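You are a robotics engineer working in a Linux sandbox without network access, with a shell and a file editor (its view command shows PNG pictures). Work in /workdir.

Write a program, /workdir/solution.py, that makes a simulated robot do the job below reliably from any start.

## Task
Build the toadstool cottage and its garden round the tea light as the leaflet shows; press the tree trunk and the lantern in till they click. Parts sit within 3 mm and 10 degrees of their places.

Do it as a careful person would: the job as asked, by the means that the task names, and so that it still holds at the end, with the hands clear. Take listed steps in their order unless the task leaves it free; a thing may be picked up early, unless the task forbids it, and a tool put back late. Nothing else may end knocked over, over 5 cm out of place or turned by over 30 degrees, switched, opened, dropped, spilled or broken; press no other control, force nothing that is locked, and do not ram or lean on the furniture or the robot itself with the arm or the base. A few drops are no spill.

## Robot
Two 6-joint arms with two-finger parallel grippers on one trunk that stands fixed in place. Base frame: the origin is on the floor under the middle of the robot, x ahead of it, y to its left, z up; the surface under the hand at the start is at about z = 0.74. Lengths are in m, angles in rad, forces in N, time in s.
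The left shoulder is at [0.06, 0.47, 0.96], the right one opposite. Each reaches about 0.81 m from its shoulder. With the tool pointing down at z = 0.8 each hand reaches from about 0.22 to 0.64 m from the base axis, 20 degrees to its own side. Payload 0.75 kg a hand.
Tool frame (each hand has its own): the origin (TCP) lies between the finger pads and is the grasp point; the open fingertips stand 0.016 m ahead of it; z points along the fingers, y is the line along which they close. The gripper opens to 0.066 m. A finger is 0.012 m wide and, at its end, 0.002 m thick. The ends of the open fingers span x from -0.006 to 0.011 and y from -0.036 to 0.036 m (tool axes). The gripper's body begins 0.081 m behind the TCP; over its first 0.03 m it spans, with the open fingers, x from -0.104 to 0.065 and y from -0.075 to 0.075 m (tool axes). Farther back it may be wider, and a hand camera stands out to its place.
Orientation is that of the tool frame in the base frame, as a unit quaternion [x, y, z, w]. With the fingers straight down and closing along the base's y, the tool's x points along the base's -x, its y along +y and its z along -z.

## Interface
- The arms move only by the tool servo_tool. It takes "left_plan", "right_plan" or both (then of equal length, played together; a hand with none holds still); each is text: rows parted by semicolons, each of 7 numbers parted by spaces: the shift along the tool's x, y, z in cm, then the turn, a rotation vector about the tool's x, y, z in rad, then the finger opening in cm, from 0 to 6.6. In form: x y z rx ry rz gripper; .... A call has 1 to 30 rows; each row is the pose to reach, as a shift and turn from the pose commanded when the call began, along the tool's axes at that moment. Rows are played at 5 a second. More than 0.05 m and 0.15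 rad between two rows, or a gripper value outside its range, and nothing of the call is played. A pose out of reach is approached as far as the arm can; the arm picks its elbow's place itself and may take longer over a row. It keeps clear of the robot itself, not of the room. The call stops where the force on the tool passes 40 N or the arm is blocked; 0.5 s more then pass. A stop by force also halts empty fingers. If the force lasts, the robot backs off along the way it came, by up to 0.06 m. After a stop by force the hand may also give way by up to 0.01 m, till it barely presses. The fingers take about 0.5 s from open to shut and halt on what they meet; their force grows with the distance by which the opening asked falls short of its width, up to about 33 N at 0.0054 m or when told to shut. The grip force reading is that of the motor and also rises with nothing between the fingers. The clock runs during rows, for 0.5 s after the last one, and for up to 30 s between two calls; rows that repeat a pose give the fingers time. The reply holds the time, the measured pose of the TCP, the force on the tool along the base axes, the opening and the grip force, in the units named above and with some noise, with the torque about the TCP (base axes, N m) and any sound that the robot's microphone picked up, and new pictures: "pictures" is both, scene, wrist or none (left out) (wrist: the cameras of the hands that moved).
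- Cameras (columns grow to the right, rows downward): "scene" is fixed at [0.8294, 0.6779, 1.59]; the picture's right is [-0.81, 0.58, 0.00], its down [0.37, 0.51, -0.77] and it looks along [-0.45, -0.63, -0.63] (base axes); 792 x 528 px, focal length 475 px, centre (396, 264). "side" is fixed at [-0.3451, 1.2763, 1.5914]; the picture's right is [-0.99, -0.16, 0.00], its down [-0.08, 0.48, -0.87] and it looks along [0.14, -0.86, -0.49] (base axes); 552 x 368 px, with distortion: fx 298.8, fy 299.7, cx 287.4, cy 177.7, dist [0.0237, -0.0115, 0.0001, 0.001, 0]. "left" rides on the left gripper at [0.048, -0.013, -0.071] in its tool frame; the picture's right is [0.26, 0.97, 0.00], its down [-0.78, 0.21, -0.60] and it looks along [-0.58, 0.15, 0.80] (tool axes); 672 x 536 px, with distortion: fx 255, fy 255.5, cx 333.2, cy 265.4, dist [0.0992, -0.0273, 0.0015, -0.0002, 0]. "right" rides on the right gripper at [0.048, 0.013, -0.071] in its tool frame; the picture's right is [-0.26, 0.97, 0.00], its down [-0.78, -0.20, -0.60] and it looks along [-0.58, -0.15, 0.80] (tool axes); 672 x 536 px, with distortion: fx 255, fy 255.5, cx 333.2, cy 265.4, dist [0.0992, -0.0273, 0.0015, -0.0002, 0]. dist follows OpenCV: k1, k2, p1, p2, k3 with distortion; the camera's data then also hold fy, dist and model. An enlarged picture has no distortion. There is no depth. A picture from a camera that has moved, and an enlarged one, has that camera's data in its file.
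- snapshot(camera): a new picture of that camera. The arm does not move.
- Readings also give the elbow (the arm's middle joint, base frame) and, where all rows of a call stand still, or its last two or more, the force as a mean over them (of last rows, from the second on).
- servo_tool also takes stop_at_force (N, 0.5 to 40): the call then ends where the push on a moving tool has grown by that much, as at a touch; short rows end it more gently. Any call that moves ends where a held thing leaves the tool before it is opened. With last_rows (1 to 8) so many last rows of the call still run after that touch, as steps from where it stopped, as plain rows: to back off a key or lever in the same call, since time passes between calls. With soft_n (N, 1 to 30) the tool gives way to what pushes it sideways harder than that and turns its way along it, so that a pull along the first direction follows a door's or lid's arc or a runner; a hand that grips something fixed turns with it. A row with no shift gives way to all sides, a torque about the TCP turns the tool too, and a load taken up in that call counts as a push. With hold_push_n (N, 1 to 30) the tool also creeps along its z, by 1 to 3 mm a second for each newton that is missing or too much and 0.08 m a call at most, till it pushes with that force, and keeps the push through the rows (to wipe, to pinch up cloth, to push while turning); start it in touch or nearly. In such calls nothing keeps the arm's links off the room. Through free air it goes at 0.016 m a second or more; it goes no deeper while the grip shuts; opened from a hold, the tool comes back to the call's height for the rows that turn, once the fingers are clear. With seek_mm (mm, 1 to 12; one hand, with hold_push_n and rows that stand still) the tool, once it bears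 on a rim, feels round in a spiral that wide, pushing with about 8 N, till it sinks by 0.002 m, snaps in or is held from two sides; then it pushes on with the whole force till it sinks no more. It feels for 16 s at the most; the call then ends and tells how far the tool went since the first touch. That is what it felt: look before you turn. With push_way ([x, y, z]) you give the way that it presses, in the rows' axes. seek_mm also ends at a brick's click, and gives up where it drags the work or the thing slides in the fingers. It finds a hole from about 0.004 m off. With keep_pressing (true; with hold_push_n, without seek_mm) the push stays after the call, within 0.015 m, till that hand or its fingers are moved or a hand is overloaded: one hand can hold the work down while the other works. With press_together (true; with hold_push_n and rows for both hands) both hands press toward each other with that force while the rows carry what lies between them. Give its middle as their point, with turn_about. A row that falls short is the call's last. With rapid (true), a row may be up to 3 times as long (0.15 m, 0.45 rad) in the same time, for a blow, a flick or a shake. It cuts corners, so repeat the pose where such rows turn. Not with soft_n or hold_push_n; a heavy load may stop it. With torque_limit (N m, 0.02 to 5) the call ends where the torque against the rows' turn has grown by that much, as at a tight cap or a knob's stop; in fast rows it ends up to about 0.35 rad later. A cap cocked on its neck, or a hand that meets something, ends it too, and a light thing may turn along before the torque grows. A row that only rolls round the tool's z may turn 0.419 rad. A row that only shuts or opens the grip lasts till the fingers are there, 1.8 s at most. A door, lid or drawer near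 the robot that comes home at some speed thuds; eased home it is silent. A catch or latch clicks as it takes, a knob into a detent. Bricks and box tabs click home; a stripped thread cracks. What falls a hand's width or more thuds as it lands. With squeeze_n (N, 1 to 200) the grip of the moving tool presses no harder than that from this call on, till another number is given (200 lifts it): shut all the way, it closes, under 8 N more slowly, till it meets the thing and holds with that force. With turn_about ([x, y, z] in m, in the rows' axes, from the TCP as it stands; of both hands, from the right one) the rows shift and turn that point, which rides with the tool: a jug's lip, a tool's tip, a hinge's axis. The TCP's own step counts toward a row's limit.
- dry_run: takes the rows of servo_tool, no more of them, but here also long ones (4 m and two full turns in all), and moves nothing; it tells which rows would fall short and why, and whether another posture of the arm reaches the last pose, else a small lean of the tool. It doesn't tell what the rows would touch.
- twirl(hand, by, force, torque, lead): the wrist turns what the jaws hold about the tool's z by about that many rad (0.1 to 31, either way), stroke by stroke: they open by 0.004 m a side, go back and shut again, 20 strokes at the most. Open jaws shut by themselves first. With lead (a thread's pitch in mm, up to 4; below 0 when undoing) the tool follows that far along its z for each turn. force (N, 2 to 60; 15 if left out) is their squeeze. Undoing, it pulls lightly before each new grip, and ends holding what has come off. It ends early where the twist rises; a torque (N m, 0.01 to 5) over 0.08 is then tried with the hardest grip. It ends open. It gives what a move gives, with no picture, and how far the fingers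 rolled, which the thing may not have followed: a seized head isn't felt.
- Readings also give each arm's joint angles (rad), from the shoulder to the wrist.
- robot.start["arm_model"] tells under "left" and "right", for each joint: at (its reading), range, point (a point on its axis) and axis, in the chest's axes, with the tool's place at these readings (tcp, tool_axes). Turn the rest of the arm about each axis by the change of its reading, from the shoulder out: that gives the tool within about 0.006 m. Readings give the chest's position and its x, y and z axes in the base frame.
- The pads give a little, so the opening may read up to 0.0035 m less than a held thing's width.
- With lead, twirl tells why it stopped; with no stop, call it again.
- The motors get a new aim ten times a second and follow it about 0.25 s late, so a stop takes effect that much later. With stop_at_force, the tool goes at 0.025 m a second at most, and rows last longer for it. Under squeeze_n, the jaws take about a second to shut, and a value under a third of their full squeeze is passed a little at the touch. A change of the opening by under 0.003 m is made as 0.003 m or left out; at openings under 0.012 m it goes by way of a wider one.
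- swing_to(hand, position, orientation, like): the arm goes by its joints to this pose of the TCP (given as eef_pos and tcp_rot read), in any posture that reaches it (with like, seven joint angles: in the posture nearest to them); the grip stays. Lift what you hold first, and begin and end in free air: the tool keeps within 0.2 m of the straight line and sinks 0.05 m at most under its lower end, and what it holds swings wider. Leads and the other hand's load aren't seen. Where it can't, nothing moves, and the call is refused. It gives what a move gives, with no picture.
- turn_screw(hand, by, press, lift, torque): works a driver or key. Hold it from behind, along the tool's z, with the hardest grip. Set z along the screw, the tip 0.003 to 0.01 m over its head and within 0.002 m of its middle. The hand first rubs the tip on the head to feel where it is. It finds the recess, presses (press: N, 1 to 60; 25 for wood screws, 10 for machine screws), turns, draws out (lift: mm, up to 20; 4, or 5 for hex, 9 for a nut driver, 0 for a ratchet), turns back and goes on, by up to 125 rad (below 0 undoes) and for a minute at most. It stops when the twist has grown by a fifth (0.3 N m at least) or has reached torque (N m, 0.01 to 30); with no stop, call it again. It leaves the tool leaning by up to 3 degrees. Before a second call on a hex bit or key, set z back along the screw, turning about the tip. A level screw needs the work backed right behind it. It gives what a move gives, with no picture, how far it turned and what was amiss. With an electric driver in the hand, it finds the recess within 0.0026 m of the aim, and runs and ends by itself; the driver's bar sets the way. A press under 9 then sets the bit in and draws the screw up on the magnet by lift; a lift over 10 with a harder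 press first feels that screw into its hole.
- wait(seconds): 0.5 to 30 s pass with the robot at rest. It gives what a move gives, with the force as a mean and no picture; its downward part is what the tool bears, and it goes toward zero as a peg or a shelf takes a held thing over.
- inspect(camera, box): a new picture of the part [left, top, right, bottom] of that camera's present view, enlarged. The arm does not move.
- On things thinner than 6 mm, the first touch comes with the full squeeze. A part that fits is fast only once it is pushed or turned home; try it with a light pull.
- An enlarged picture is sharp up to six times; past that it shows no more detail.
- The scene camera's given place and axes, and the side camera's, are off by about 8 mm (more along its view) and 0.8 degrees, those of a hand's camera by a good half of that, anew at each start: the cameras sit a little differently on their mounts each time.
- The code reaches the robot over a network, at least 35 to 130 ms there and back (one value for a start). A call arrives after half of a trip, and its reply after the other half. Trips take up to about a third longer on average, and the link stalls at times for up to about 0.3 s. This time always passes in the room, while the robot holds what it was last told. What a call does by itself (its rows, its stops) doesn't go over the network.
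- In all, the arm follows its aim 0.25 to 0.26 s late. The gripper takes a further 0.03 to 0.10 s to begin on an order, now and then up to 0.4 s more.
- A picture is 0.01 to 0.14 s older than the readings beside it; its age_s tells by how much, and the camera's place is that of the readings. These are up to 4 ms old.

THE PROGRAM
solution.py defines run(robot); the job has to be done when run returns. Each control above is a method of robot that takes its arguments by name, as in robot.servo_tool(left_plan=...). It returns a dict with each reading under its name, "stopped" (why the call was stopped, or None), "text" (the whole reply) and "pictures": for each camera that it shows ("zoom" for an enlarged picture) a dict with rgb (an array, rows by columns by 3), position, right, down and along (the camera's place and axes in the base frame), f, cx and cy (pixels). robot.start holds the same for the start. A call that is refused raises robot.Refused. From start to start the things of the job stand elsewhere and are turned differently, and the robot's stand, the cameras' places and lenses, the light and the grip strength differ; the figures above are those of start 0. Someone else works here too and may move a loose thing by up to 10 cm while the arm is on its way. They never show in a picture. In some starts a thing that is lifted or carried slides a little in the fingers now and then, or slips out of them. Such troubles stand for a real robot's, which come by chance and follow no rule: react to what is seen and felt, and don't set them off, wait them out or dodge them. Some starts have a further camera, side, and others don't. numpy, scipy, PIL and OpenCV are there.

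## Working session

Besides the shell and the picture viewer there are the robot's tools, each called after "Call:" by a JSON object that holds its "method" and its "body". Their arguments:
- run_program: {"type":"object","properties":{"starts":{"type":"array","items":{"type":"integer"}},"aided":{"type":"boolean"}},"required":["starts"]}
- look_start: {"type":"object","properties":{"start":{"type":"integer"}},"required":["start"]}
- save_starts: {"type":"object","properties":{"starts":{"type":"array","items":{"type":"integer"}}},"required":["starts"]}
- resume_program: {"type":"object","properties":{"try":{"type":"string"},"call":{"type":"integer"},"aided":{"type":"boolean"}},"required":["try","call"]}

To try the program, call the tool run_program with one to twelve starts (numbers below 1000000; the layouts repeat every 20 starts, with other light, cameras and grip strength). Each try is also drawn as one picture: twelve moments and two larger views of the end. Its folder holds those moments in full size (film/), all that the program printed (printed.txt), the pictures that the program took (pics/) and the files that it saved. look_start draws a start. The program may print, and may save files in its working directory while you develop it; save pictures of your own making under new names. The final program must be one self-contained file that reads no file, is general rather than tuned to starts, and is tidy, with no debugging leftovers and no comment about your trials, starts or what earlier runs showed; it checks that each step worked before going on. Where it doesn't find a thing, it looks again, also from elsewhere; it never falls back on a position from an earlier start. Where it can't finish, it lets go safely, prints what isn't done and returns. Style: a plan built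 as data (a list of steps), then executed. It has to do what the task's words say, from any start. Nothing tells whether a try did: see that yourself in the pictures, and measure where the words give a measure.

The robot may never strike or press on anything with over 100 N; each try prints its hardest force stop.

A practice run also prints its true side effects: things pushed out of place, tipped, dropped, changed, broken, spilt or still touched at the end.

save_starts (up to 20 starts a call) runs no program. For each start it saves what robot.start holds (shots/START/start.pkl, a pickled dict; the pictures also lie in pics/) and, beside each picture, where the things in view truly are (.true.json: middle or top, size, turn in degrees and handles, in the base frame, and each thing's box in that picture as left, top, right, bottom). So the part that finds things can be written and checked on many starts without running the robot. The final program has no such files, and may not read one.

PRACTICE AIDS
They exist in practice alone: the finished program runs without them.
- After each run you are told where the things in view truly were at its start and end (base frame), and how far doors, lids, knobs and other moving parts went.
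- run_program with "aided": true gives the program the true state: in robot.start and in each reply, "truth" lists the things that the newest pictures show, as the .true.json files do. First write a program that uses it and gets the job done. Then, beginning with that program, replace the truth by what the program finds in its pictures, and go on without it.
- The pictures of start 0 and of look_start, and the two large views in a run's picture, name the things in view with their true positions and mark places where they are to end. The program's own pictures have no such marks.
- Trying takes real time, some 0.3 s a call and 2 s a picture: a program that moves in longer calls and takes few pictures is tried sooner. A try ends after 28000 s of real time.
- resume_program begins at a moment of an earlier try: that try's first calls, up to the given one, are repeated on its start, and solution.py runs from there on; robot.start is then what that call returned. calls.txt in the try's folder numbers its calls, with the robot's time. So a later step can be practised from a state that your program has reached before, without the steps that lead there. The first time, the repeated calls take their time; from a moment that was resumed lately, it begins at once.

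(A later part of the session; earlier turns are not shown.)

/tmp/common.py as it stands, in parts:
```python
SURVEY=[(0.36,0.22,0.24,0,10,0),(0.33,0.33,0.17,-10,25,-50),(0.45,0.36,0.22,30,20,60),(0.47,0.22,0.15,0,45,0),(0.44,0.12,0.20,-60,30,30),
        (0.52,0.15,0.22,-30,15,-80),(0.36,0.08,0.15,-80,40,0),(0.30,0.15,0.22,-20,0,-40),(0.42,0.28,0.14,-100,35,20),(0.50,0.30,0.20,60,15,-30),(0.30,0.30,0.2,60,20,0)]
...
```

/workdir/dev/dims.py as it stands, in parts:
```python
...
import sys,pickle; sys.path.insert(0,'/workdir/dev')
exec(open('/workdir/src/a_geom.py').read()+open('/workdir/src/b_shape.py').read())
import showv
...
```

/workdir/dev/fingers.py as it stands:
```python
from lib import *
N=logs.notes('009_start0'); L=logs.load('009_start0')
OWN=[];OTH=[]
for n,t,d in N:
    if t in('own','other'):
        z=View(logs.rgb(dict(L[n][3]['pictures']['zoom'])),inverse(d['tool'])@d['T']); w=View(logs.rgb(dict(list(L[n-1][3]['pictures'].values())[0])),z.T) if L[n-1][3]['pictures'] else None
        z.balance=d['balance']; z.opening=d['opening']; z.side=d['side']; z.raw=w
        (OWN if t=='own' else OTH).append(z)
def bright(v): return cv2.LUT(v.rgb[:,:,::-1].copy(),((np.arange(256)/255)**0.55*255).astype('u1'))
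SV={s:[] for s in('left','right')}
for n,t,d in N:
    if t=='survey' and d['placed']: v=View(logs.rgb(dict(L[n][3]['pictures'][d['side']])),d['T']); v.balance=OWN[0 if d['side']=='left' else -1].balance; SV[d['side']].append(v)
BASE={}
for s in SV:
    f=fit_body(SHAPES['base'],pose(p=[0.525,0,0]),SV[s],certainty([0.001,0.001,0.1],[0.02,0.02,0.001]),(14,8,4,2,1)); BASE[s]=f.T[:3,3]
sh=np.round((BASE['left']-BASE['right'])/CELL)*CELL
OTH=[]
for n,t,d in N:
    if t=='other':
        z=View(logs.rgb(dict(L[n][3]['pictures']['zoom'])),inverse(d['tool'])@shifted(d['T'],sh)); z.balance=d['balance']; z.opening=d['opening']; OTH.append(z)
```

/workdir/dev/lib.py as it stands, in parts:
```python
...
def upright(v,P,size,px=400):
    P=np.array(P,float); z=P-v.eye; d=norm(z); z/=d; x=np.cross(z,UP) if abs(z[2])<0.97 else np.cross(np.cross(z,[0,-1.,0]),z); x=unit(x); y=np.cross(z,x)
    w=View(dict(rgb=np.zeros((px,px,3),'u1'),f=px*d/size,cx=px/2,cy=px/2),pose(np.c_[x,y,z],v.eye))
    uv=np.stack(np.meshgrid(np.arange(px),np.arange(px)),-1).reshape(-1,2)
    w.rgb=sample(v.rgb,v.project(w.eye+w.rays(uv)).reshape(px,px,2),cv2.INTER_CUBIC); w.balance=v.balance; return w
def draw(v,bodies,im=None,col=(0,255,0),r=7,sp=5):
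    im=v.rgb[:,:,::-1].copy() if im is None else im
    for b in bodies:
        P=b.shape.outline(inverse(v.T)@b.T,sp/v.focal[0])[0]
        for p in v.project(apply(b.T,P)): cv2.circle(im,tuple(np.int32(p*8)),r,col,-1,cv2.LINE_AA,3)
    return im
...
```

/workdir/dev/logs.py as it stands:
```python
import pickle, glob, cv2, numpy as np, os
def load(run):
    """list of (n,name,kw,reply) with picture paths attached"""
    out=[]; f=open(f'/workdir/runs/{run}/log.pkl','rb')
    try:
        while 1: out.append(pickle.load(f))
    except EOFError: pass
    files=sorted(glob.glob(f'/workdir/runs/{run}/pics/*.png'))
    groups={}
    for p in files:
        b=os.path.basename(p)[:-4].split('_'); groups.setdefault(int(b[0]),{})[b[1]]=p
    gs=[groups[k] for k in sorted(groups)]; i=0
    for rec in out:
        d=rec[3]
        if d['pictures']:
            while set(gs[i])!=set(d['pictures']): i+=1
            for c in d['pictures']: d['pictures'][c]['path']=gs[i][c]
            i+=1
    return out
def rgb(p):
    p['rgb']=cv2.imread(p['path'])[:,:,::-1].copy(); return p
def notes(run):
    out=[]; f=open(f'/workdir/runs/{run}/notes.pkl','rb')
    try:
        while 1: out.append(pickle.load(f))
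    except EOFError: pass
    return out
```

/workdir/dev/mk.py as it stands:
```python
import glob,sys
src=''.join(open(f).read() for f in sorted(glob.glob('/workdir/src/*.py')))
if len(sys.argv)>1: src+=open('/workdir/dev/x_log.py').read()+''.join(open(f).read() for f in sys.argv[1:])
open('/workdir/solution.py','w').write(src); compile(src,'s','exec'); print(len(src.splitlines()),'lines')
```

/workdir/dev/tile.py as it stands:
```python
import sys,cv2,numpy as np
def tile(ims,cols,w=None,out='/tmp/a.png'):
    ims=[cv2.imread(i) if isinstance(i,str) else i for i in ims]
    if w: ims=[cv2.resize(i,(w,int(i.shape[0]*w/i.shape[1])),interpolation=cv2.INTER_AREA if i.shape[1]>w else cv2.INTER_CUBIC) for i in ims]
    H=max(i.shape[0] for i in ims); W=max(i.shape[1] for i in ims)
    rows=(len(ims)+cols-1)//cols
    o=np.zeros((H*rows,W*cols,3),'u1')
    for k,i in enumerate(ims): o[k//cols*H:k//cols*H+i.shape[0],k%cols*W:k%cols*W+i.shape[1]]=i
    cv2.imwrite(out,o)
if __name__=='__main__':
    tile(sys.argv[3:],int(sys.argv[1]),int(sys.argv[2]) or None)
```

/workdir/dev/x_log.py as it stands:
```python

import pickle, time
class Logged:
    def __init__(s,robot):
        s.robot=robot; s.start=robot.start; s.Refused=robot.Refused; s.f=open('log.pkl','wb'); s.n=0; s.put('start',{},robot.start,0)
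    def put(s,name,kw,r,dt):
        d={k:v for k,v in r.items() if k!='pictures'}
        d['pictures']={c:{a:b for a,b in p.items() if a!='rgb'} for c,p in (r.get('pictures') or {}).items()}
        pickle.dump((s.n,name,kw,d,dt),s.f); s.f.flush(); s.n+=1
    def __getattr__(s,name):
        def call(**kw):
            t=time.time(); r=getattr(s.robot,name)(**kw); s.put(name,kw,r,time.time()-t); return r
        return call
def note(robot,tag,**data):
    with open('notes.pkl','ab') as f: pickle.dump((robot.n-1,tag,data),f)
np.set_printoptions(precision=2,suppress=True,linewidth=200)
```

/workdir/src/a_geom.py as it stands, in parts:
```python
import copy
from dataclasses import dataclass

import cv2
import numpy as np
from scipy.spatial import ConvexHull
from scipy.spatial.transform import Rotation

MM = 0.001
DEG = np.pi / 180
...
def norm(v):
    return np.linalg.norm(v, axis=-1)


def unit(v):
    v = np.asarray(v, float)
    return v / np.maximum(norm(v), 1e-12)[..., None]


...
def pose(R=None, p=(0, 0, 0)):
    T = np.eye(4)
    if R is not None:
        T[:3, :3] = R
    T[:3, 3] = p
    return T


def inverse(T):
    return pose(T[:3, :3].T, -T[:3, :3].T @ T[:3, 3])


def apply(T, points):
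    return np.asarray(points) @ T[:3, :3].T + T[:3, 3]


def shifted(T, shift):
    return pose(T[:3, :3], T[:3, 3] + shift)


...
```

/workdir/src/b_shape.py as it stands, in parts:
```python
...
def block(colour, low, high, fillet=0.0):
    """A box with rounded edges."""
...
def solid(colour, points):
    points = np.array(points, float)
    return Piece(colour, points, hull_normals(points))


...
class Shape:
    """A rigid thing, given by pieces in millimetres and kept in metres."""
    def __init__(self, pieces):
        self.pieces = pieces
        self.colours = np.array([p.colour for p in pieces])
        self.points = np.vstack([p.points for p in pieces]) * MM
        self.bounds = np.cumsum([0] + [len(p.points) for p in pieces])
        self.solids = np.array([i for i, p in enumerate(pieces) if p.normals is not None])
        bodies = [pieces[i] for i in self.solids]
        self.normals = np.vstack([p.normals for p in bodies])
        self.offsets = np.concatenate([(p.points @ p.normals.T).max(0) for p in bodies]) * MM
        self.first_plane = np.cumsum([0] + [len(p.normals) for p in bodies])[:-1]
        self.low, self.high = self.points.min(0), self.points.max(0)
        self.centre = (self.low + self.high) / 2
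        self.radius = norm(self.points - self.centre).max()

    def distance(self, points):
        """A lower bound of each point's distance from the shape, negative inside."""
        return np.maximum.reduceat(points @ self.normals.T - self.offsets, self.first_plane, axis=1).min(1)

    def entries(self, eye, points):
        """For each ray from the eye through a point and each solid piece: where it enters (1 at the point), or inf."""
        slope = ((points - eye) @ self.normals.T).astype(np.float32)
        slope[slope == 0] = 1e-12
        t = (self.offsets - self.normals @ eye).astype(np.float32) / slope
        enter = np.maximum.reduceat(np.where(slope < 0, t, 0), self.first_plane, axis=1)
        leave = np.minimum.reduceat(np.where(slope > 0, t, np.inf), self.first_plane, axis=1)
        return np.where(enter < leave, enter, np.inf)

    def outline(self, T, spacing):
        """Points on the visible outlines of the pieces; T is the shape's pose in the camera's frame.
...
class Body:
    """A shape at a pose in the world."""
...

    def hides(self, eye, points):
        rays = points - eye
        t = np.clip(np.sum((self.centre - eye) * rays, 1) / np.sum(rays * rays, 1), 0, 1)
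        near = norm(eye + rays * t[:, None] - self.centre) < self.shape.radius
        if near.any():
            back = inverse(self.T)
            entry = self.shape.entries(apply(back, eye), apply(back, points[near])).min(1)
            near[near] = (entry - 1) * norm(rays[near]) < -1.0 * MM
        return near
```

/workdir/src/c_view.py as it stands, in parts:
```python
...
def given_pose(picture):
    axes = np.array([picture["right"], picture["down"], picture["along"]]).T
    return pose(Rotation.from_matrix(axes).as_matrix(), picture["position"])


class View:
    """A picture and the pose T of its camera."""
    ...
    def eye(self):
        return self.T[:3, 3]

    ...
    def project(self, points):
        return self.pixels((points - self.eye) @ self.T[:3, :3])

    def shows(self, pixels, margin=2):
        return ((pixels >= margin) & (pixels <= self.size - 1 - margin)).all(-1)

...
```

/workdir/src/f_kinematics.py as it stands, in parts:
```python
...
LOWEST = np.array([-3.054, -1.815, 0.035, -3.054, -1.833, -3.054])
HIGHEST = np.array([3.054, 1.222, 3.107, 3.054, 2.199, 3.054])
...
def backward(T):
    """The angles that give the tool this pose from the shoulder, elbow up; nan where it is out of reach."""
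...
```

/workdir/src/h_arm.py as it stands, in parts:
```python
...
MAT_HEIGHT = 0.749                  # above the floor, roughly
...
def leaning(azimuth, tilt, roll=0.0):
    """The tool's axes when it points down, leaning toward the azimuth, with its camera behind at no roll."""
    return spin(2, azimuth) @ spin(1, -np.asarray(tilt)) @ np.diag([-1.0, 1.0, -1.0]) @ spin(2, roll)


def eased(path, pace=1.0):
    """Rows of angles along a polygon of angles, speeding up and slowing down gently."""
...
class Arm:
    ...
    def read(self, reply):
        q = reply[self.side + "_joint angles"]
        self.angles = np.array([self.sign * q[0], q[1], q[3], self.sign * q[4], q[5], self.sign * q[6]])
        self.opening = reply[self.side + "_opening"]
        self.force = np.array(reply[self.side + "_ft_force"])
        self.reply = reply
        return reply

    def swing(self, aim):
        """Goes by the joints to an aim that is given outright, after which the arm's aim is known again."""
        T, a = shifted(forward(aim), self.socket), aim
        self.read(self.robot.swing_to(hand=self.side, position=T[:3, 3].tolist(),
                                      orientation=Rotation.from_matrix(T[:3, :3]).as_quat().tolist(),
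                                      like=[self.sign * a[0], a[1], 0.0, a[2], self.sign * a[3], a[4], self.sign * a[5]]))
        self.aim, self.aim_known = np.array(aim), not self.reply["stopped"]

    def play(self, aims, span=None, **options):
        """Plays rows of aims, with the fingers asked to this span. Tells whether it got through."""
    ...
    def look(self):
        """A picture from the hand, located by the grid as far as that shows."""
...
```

View /tmp/a.png

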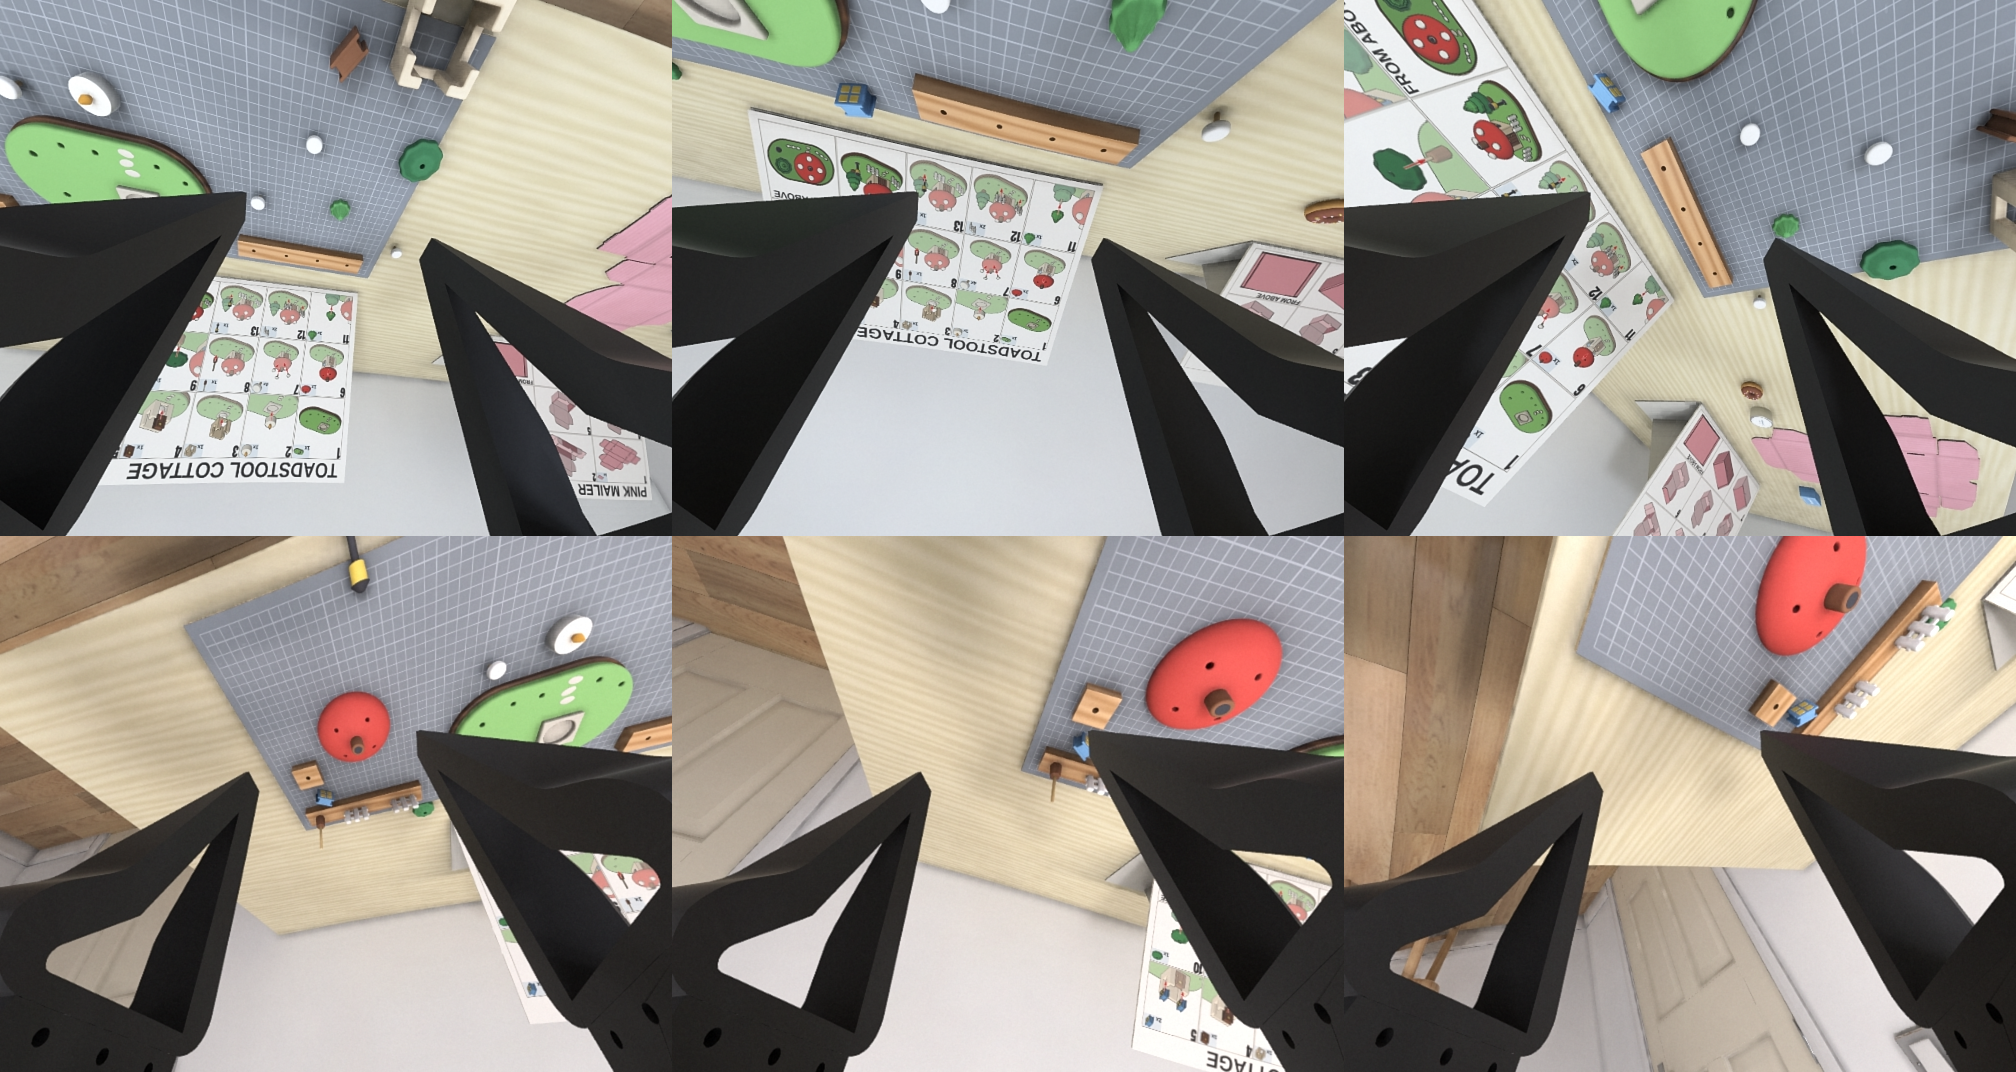

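```bash
cd /workdir/dev && cat > /tmp/t.py <<'E'
from lib import *
exec(open('/workdir/dev/fingers.py').read())
ims=[]
P=Shape([block('dark',(-104,-75,-111),(65,75,-81))]); C=Shape([block('dark',(45,-16,-74),(51,-10,-68))])
for n,t,d in N:
    if t=='other':
        k=n
        while not (set(L[k][3]['pictures'])&{'left','right'}): k-=1
        side=list(L[k][3]['pictures'])[0]
        v=View(logs.rgb(dict(L[k][3]['pictures'][side])),inverse(d['tool'])@shifted(d['T'],sh))
        w=upright(v,[0,0,-0.06],0.3,480) if 0 else v
        im=draw(w,[Body(P,np.eye(4)),Body(C,np.eye(4))],bright(w),r=6); ims.append(im); print(n,side,v.eye*1e3)
tile(ims[:: max(1,len(ims)//4)][:4],2)
E
PYTHONPATH=. python /tmp/t.py
```

```text
Traceback (most recent call last):
  File "/tmp/t.py", line 1, in <module>
    from lib import *
  File "/workdir/dev/lib.py", line 4, in <module>
    for _f in sorted(glob.glob('/workdir/src/*.py')): exec(compile(open(_f).read(),_f,'exec'))
                                                      ~~~~^^^^^^^^^^^^^^^^^^^^^^^^^^^^^^^^^^^^
  File "/workdir/src/a_geom.py", line 4, in <module>
    import cv2
ModuleNotFoundError: No module named 'cv2'
```

```bash
cd /workdir/dev && echo $PYTHONPATH && cat > /workdir/dev/py <<'E'
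#!/bin/bash
PYTHONPATH=$PYTHONPATH:/workdir/dev OMP_NUM_THREADS=1 OPENBLAS_NUM_THREADS=1 exec python "$@"
E
chmod +x py; ./py /tmp/t.py
```

```text
244 right [-213.92 -110.53  -53.36]
247 right [-133.11 -188.65 -107.1 ]
252 right [-176.53  163.55  -56.88]
255 right [-223.16   61.43 -110.65]
260 right [  27.77 -238.04  -53.44]
263 right [ 130.25 -192.05 -109.85]
269 right [130.21 202.12 -59.1 ]
272 right [  21.9   231.1  -113.65]
277 right [-68.87 228.85 -59.93]
280 right [-162.82  166.58 -112.74]
```

View /tmp/a.png

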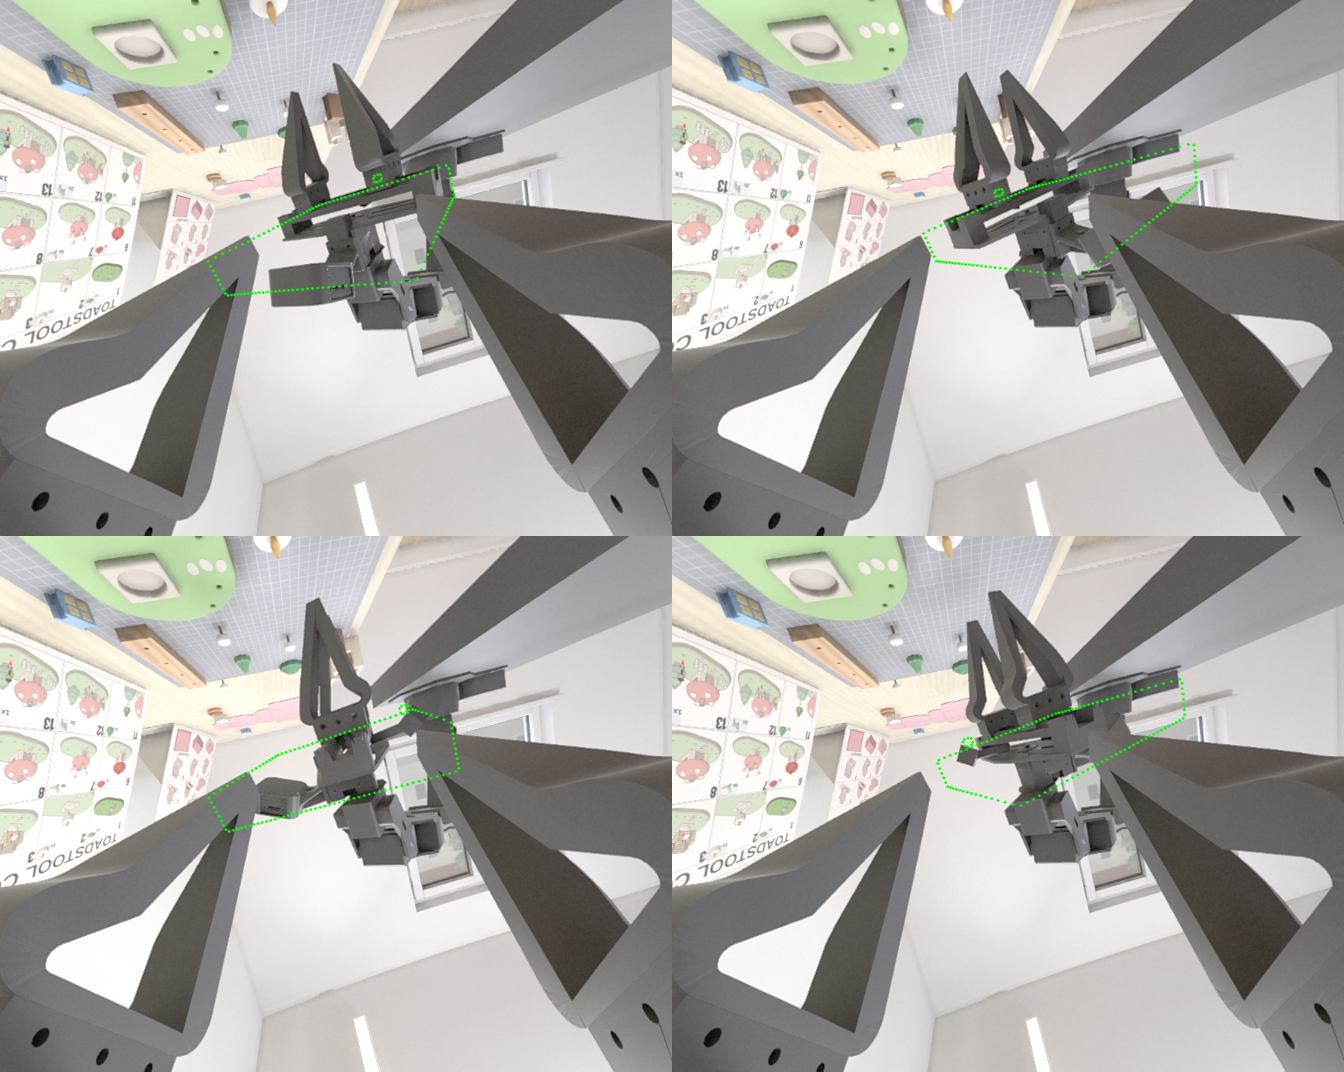

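```bash
cd /workdir && python - <<'E'
import re
s=open('src/b_shape.py').read()
s=s.replace('''        self.radius = norm(self.points - self.centre).max()

''','''        self.radius = norm(self.points - self.centre).max()

    @cached_property
    def wire(self):
        """Points along the edges of the solid pieces, a few millimetres apart."""
        lines = []
        for piece in (self.pieces[i] for i in self.solids):
            corners = piece.points[ConvexHull(piece.points).simplices]
            a, b = corners.reshape(-1, 3), np.roll(corners, 1, axis=1).reshape(-1, 3)
            counts = (norm(b - a) // 2).astype(int) + 1
            share = (np.arange(counts.sum()) - np.repeat(np.cumsum(counts) - counts, counts)) / np.repeat(counts, counts)
            lines.append(np.repeat(a, counts, axis=0) + np.repeat(b - a, counts, axis=0) * share[:, None])
        points = np.vstack(lines)
        return points[np.unique(np.round(points / 2).astype(int) @ [1, 1000, 1000000], return_index=True)[1]] * MM

''')
s=s.replace('''    def hides(self, eye, points):''','''    def distance(self, points, limit):
        """The least distance of these points from the body, up to the limit."""
        points = (points - self.T[:3, 3]) @ self.T[:3, :3]
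        points = points[((points > self.shape.low - limit) & (points < self.shape.high + limit)).all(1)]
        return min(self.shape.distance(points).min(), limit) if len(points) else limit

    def gap(self, other, limit):
        """The room between two bodies, up to the limit; negative where they overlap."""
        if norm(self.centre - other.centre) > self.shape.radius + other.shape.radius + limit:
            return limit
        return min(self.distance(apply(other.T, other.shape.wire), limit), other.distance(apply(self.T, self.shape.points), limit))

    def hides(self, eye, points):''')
open('src/b_shape.py','w').write(s)
s=open('src/a_geom.py').read()
s=s.replace("import copy\nfrom dataclasses import dataclass\n","from dataclasses import dataclass\nfrom functools import cached_property\n").replace("import numpy as np\n","import numpy as np\nfrom scipy import ndimage\n")
open('src/a_geom.py','w').write(s)
E
cat > src/g_hand.py <<'E'


# ---------------------------------------------------------------- the hand, in millimetres along the tool's axes

def slabs(*levels):
    """A convex piece through rectangles (z, least x, most x, least y, most y)."""
    return solid("dark", [(x, y, z) for z, x0, x1, y0, y1 in levels for x in (x0, x1) for y in (y0, y1)])


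KNUCKLE = (-30, -19.3, 17.6, 4.67, 22.1)
FINGER = Shape([slabs((16.3, -1.75, 8.3, 0, 1.4), KNUCKLE), slabs(KNUCKLE, (-50, -31, 28, 5, 29), (-81, -22, 22, 0, 30))])
PALM = Shape([slabs((-81, -22, 22, -75, 75), (-111, -22, 22, -75, 75)), slabs((-81, -104, -60, -24, 24), (-130, -104, 0, -24, 24)),
              slabs((-67, 52, 58, -26, 26), (-81, 36, 66, -26, 26), (-111, 0, 60, -26, 26)),
              slabs((-100, -32, 32, -38, 38), (-235, -32, 32, -38, 38))])
PAD = np.array([3.3, 0.0, 14.3]) * MM       # the point between the fingertips that grips
WIDE_OPEN = 66 * MM


def fingers(T, opening):
    shut = 1 - opening / WIDE_OPEN
    place = pose(p=(0, opening / 2, shut * (1.44 - 2.8 * shut) * MM))
    return [Body(FINGER, T @ place), Body(FINGER, T @ np.diag([1.0, -1.0, 1.0, 1.0]) @ place)]


def hand(T, opening):
    return [*fingers(T, opening), Body(PALM, T)]
E
sed -i '/^WIDE_OPEN = 66 \* MM$/d' src/h_arm.py
cat > /tmp/t.py <<'E'
from lib import *
exec(open('/tmp/common.py').read())
L=logs.load('009_start0'); st=L[0][3]
def views(SUR):
    out=[]
    for side,m in(('left',1),('right',-1)):
        tool=pose(Rotation.from_quat(st[side+'_tcp_rot']).as_matrix(),st[side+'_eef_pos']); p=logs.rgb(dict(st['pictures'][side])); mount=inverse(tool)@given_pose(p)
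        for x,y,z,az,tilt,roll in SUR:
            T=pose(leaning(m*az*DEG,tilt*DEG,m*roll*DEG),[x,m*y,z]); v=View(p,T@mount); v.screens=fingers(T,0.066); out.append(v)
            a=backward(shifted(T,[-0.06,-m*0.47,0.749-0.96]))
            if side=='left': print(a,'' if (a>LOWEST+0.1).all() and (a<HIGHEST-0.1).all() and a[4]>0.3 else 'BAD')
    return out
def cover(SUR):
    V=views(SUR); xs=np.arange(0.25,0.73,0.04); ys=np.arange(0.44,-0.49,-0.04); P=np.array([[x,y,0.005] for x in xs[::-1] for y in ys]); n=np.zeros(len(P),int); Hs=np.zeros((len(P),3,3))
    for v in V:
        d=P-v.eye; ok=v.shows(v.project(P),15)&(d@v.T[:3,2]>0.03)&(norm(d)<0.36)&(unit(d)[:,2]<-0.4)
        for s in v.screens: ok&=~s.hides(v.eye,P)
        n+=ok; u=unit(d); Hs+=ok[:,None,None]*(np.eye(3)-u[:,:,None]*u[:,None])/(norm(d)**2/0.25**2)[:,None,None]
    print(n.reshape(len(xs),-1)); print(np.round(np.linalg.eigvalsh(Hs)[:,0]*10).astype(int).reshape(len(xs),-1))
if __name__=='__main__':
    cover(SURVEY)
E
dev/py /tmp/t.py; cp /tmp/t.py dev/cover.py
```

```text
[-0.76  0.05  1.76  0.13  1.21 -0.79] 
[-0.59 -0.28  2.43  0.3   0.61 -1.51] 
[-0.41  0.06  1.85  0.32  1.04 -0.02] 
[-0.75  0.27  2.    1.16  0.55 -1.68] 
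[-0.67  0.29  1.65 -0.28  0.73  1.06] 
[-0.62  0.56  1.08  0.03  1.24 -1.49] 
[-0.76  0.29  1.92 -0.89  0.51  1.34] 
[-0.93  0.17  1.66  0.    1.31 -1.28] 
[-0.2   0.3   1.9  -0.72  1.05  2.3 ] 
[-0.48  0.41  1.39  0.27  1.33 -2.11] 
[-0.84 -0.08  2.08  0.35  1.26 -2.01] 
[[0 1 1 1 1 1 1 2 2 1 1 0 1 1 2 2 1 1 1 1 1 1 0 0]
 [1 1 2 2 1 2 2 2 4 3 2 2 2 3 4 2 2 2 1 2 2 1 1 0]
 [1 3 3 3 2 2 2 3 4 3 4 2 4 3 4 3 2 2 2 3 3 3 1 0]
 [3 3 3 3 4 2 3 3 4 5 4 4 4 4 4 3 3 2 4 3 3 3 3 2]
 [3 4 4 4 5 5 4 2 2 5 4 4 4 5 3 2 4 5 5 4 4 4 3 2]
 [3 3 5 5 6 5 5 4 2 5 4 4 4 5 2 4 5 6 6 5 5 3 3 2]
 [3 4 4 6 6 5 6 5 5 5 6 4 6 5 5 5 6 5 6 6 4 4 3 2]
 [3 3 4 5 7 7 5 4 5 6 7 6 6 5 5 4 5 7 6 5 4 3 3 1]
 [2 3 4 4 7 5 4 4 4 5 7 6 7 5 4 4 4 5 7 4 4 3 2 1]
 [2 4 4 4 6 3 3 2 3 3 4 6 4 3 3 2 3 3 6 4 4 4 2 2]
 [2 3 4 4 3 2 2 2 3 3 4 4 4 3 3 2 2 2 3 4 4 3 2 2]
 [2 2 2 2 2 2 2 1 2 1 1 1 1 1 2 2 2 2 2 2 2 2 2 2]]
[[ 0  0  0  0  0  0  0  1  1  0  0  0  0  0  1  1  0  0  0  0  0  0  0  0]
 [ 0  0  1  1  0  1  1  1  2  1  1  1  1  1  2  1  1  1  0  1  1  0  0  0]
 [ 0  1  2  2  1  1  1  3  3  1  1  4  1  1  3  3  1  1  1  2  2  1  0  0]
 [ 1  2  2  2  3  1  4  4  3  4  5  7  5  3  3  4  4  1  3  2  2  2  1  1]
 [ 2  3  4  4  4  4  6  4  3  8  8  9  8  8  3  4  6  4  4  4  4  3  2  1]
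 [ 2  2  5  5  6  7  7  5  3 10 10 11 10 10  3  5  7  7  6  5  5  2  2  1]
 [ 2  3  4  6  7  8  9  7 10  9 15 13 15  9 10  7  9  8  7  6  4  3  2  1]
 [ 2  2  3  5  8 13  9  7 11 14 17 17 14 10 11  7  9 13  7  5  3  2  2  0]
 [ 0  2  3  4 14  9  8  7 10 11 18 19 18 11 10  7  8 10 14  4  3  2  0  0]
 [ 0  2  3  3 11  7  6  5  9  9 11 19 11  9  9  5  6  7 11  3  3  2  0  0]
 [ 0  0  2  3  5  5  5  4  9  9 10 15 10  9  9  4  5  5  5  3  2  0  0  0]
 [ 0  0  0  0  4  4  4  0  3  0  0  0  0  0  3  4  4  4  4  0  0  0  0  0]]
```

```bash
cd /workdir && cat > /tmp/t.py <<'E'
from cover import *
import itertools
side='left'; tool=pose(Rotation.from_quat(st[side+'_tcp_rot']).as_matrix(),st[side+'_eef_pos']); p=logs.rgb(dict(st['pictures'][side])); mount=inverse(tool)@given_pose(p)
xs=np.arange(0.25,0.73,0.03); ys=np.arange(0.465,-0.47,-0.03); P=np.array([[x,y,0.005] for x in xs for y in ys]); mir=np.arange(len(P)).reshape(len(xs),-1)[:,::-1].ravel()
mat=(P[:,0]>0.37)&(P[:,0]<0.58)&(P[:,1]<0.3)&(P[:,1]>-0.29)
C=[]
for c in itertools.product(np.arange(0.3,0.58,0.05),np.arange(0.05,0.46,0.05),(0.15,0.2),range(-120,121,30),(10,25,40),(-60,-30,0,30,60)):
    x,y,z,az,tilt,roll=c; T=pose(leaning(az*DEG,tilt*DEG,roll*DEG),[x,y,z]); a=backward(shifted(T,[-0.06,-0.47,0.749-0.96]))
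    if not((a>LOWEST+0.2).all() and (a<HIGHEST-0.2).all() and a[4]>0.45 and a[2]>0.7 and abs(a[3])<1.2 and abs(a[5])<2.2): continue
    if apply(T,PALM.points)[:,0].max()>0.62 or apply(T,PALM.points)[:,1].min()<-0.06: continue
    v=View(p,T@mount); d=P-v.eye; ok=v.shows(v.project(P),20)&(d@v.T[:3,2]>0.03)&(norm(d)<0.36)&(unit(d)[:,2]<-0.4)
    for s in fingers(T,0.066): ok&=~s.hides(v.eye,P)
    if (ok&mat&(norm(d)<0.3)).sum()<14: continue
    u=unit(d); H=(ok[:,None,None]*(np.eye(3)-u[:,:,None]*u[:,None])/(norm(d)**2/0.25**2)[:,None,None]).astype('f4')
    M=np.diag([1,-1,1]).astype('f4'); C.append((c,a,H+M@H[mir]@M))
print(len(C)); HH=np.array([c[2] for c in C])
def val(H): 
    cof=H[...,0,0]*H[...,1,1]-H[...,0,1]**2+H[...,0,0]*H[...,2,2]-H[...,0,2]**2+H[...,1,1]*H[...,2,2]-H[...,1,2]**2
    det=H[...,0,0]*(H[...,1,1]*H[...,2,2]-H[...,1,2]**2)-H[...,0,1]*(H[...,0,1]*H[...,2,2]-H[...,1,2]*H[...,0,2])+H[...,0,2]*(H[...,0,1]*H[...,1,2]-H[...,1,1]*H[...,0,2])
    return np.sqrt(cof/det).mean(-1)
ch=[]; I=0.03*np.eye(3,dtype='f4')
for k in range(12): ch.append(int(val(HH[ch].sum(0)+I+HH).argmin()))
for k in range(12): r=ch[:k]+ch[k+1:]; ch[k]=int(val(HH[r].sum(0)+I+HH).argmin())
A=np.array([C[i][1] for i in ch]); D=abs(A[:,None]-A).max(2); best=None; a0=np.array([-0.7,0.1,1.56,0,1.48,-0.7])
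rng=np.random.default_rng(0)
for t in range(3000):
    o=[int((abs(A-a0).max(1)+rng.random(12)*0.5).argmin())]
    while len(o)<12: d=D[o[-1]]+rng.random(12)*0.5; d[o]=99; o.append(int(d.argmin()))
    l=D[o[:-1],o[1:]].sum()
    if best is None or l<best[0]: best=l,o
S=[tuple(round(float(v),2) if j<3 else int(v) for j,v in enumerate(C[ch[i]][0])) for i in best[1]]; print(best[0],S); cover(S)
E
time dev/py /tmp/t.py
```

```text
4076
7.675450163082106 [(0.3, 0.2, 0.15, 60, 10, 60), (0.45, 0.25, 0.15, 90, 25, 30), (0.55, 0.25, 0.15, 30, 10, -60), (0.35, 0.35, 0.15, -30, 10, -60), (0.3, 0.1, 0.15, -60, 10, -30), (0.5, 0.05, 0.15, -30, 40, 0), (0.55, 0.25, 0.15, 0, 10, 60), (0.55, 0.35, 0.15, -60, 10, 0), (0.5, 0.1, 0.15, -120, 25, 0), (0.5, 0.15, 0.15, -120, 10, 0), (0.4, 0.35, 0.15, -120, 10, -60), (0.45, 0.4, 0.15, -60, 40, 0)]
[-0.93  0.18  1.91  0.18  1.13 -1.01] 
[-0.66  0.57  1.34  0.34  1.51 -1.78] 
[-0.48  0.64  1.17  0.15  1.24 -2.09] 
[-0.38 -0.09  2.26 -0.04  0.8  -0.88] 
[-0.99  0.28  1.77 -0.01  0.92 -0.46] 
[-0.82  0.57  1.44  0.42  0.49 -0.6 ] 
[-0.45  0.59  1.25  0.08  1.14  0.57] 
[-0.19  0.51  1.4  -0.15  1.13  0.91] 
[-0.55  0.87  0.79 -0.44  1.47  1.58] 
[-0.57  0.73  0.99 -0.18  1.41  1.56] 
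[-0.25  0.17  1.93 -0.19  1.1   0.89] 
[ 0.13  0.14  2.14 -0.96  0.81  1.85] 
[[3 3 3 3 4 4 3 2 2 5 4 4 4 5 2 2 3 4 4 3 3 3 3 1]
 [4 5 3 4 5 3 3 3 4 5 7 6 7 5 4 3 3 3 5 4 3 5 4 1]
 [4 4 4 5 5 6 3 5 6 6 6 6 6 6 6 5 3 6 5 5 4 4 4 1]
 [5 6 4 5 6 6 6 5 6 5 5 4 5 5 6 5 6 6 6 5 4 6 4 1]
 [5 5 6 4 6 7 7 5 4 6 6 6 6 6 4 6 7 7 6 4 6 5 5 2]
 [4 5 5 6 8 9 9 7 4 5 5 6 6 5 4 6 9 9 8 6 5 5 4 2]
 [4 4 5 5 8 8 9 8 6 6 6 6 6 6 6 8 9 8 8 5 5 4 4 3]
 [4 3 3 5 7 7 8 6 5 5 6 7 6 5 5 6 8 7 7 5 3 3 4 2]
 [3 4 4 5 6 6 4 3 4 4 7 6 7 4 4 3 4 6 6 5 4 4 3 0]
 [3 3 4 5 5 4 4 4 3 3 4 4 4 3 3 4 4 4 5 5 4 3 3 1]
 [3 3 3 5 2 3 4 5 4 4 3 2 3 4 4 5 4 3 2 4 3 3 3 1]
 [2 3 2 2 2 2 2 3 3 3 3 2 3 3 3 3 2 2 2 2 2 3 2 1]]
[[ 1  1  1  2  3  4  3  2  1  7  5  5  5  7  1  2  3  4  3  2  1  1  1  0]
 [ 3  5  2  5  6  3  4  4  5  9 14 13 14  9  5  4  4  3  6  5  2  5  3  0]
 [ 4  5  6  8  8  8  3  9 13 13 14 16 14 13 13  9  3  8  8  8  6  5  4  0]
 [ 6 10  8 10 12 11 11 12 16 14 15 12 15 14 16 12 11 11 12 11  8 10  6  0]
 [ 7 10 14 13 14 14 15 10 10 20 22 23 22 20 10 11 15 14 14 13 14 10  7  2]
 [ 5 11 13 19 23 23 21 16 10 15 17 23 21 15 10 14 21 23 23 19 13 11  5  0]
 [ 5  7 12 13 25 24 23 15 13 17 22 23 22 17 13 15 23 24 26 13 12  7  5  2]
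 [ 5  4  5 13 23 21 24 16 11 17 22 26 22 17 11 16 24 21 23 13  6  4  5  1]
 [ 2  6  8 13 17 18 13 10 12 12 25 22 25 12 12 10 13 18 17 13  8  6  2  0]
 [ 2  3  7 12 13 12 12 10  7  6 10 13 10  6  7 10 12 12 13 12  8  3  2  0]
 [ 2  2  4 10  5  6 10 12  9 10  9  5  9 10  9 12 10  6  5  8  4  2  2  0]
 [ 1  2  1  2  5  4  3  6  7  8  8  6  8  8  7  6  3  4  5  2  1  2  1  0]]
real	0m7.167s
user	0m6.690s
sys	0m0.388s
```

```bash
cd /workdir && cat > /tmp/exp.py <<'E'
SURVEY=[(0.3, 0.2, 0.15, 60, 10, 60), (0.45, 0.25, 0.15, 90, 25, 30), (0.55, 0.25, 0.15, 30, 10, -60), (0.35, 0.35, 0.15, -30, 10, -60), (0.3, 0.1, 0.15, -60, 10, -30), (0.5, 0.05, 0.15, -30, 40, 0), (0.55, 0.25, 0.15, 0, 10, 60), (0.55, 0.35, 0.15, -60, 10, 0), (0.5, 0.1, 0.15, -120, 25, 0), (0.5, 0.15, 0.15, -120, 10, 0), (0.4, 0.35, 0.15, -120, 10, -60), (0.45, 0.4, 0.15, -60, 40, 0)]
def rest(arm): return np.array([0.0,-0.3,1.85,0.0,1.4,0.0])
def run(robot):
    robot=Logged(robot); arms=[Arm(robot,s) for s in('left','right')]
    for arm in arms: arm.swing(rest(arm))
    for arm in arms:
        for x,y,z,az,tilt,roll in SURVEY:
            m=-arm.sign; T=pose(leaning(m*az*DEG,tilt*DEG,m*roll*DEG),np.array([x,m*y,z+0.01+MAT_HEIGHT])-arm.socket); a=backward(T)
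            ok=arm.play([*eased([arm.aim,a]),a,a],pictures='wrist'); v=arm.look()
            if not ok: print('stopped',arm.reply['stopped'])
        arm.play(eased([arm.aim,rest(arm)]))
    print(arm.reply['clock'])
E
python dev/mk.py /tmp/exp.py
```

```text
999 lines
```

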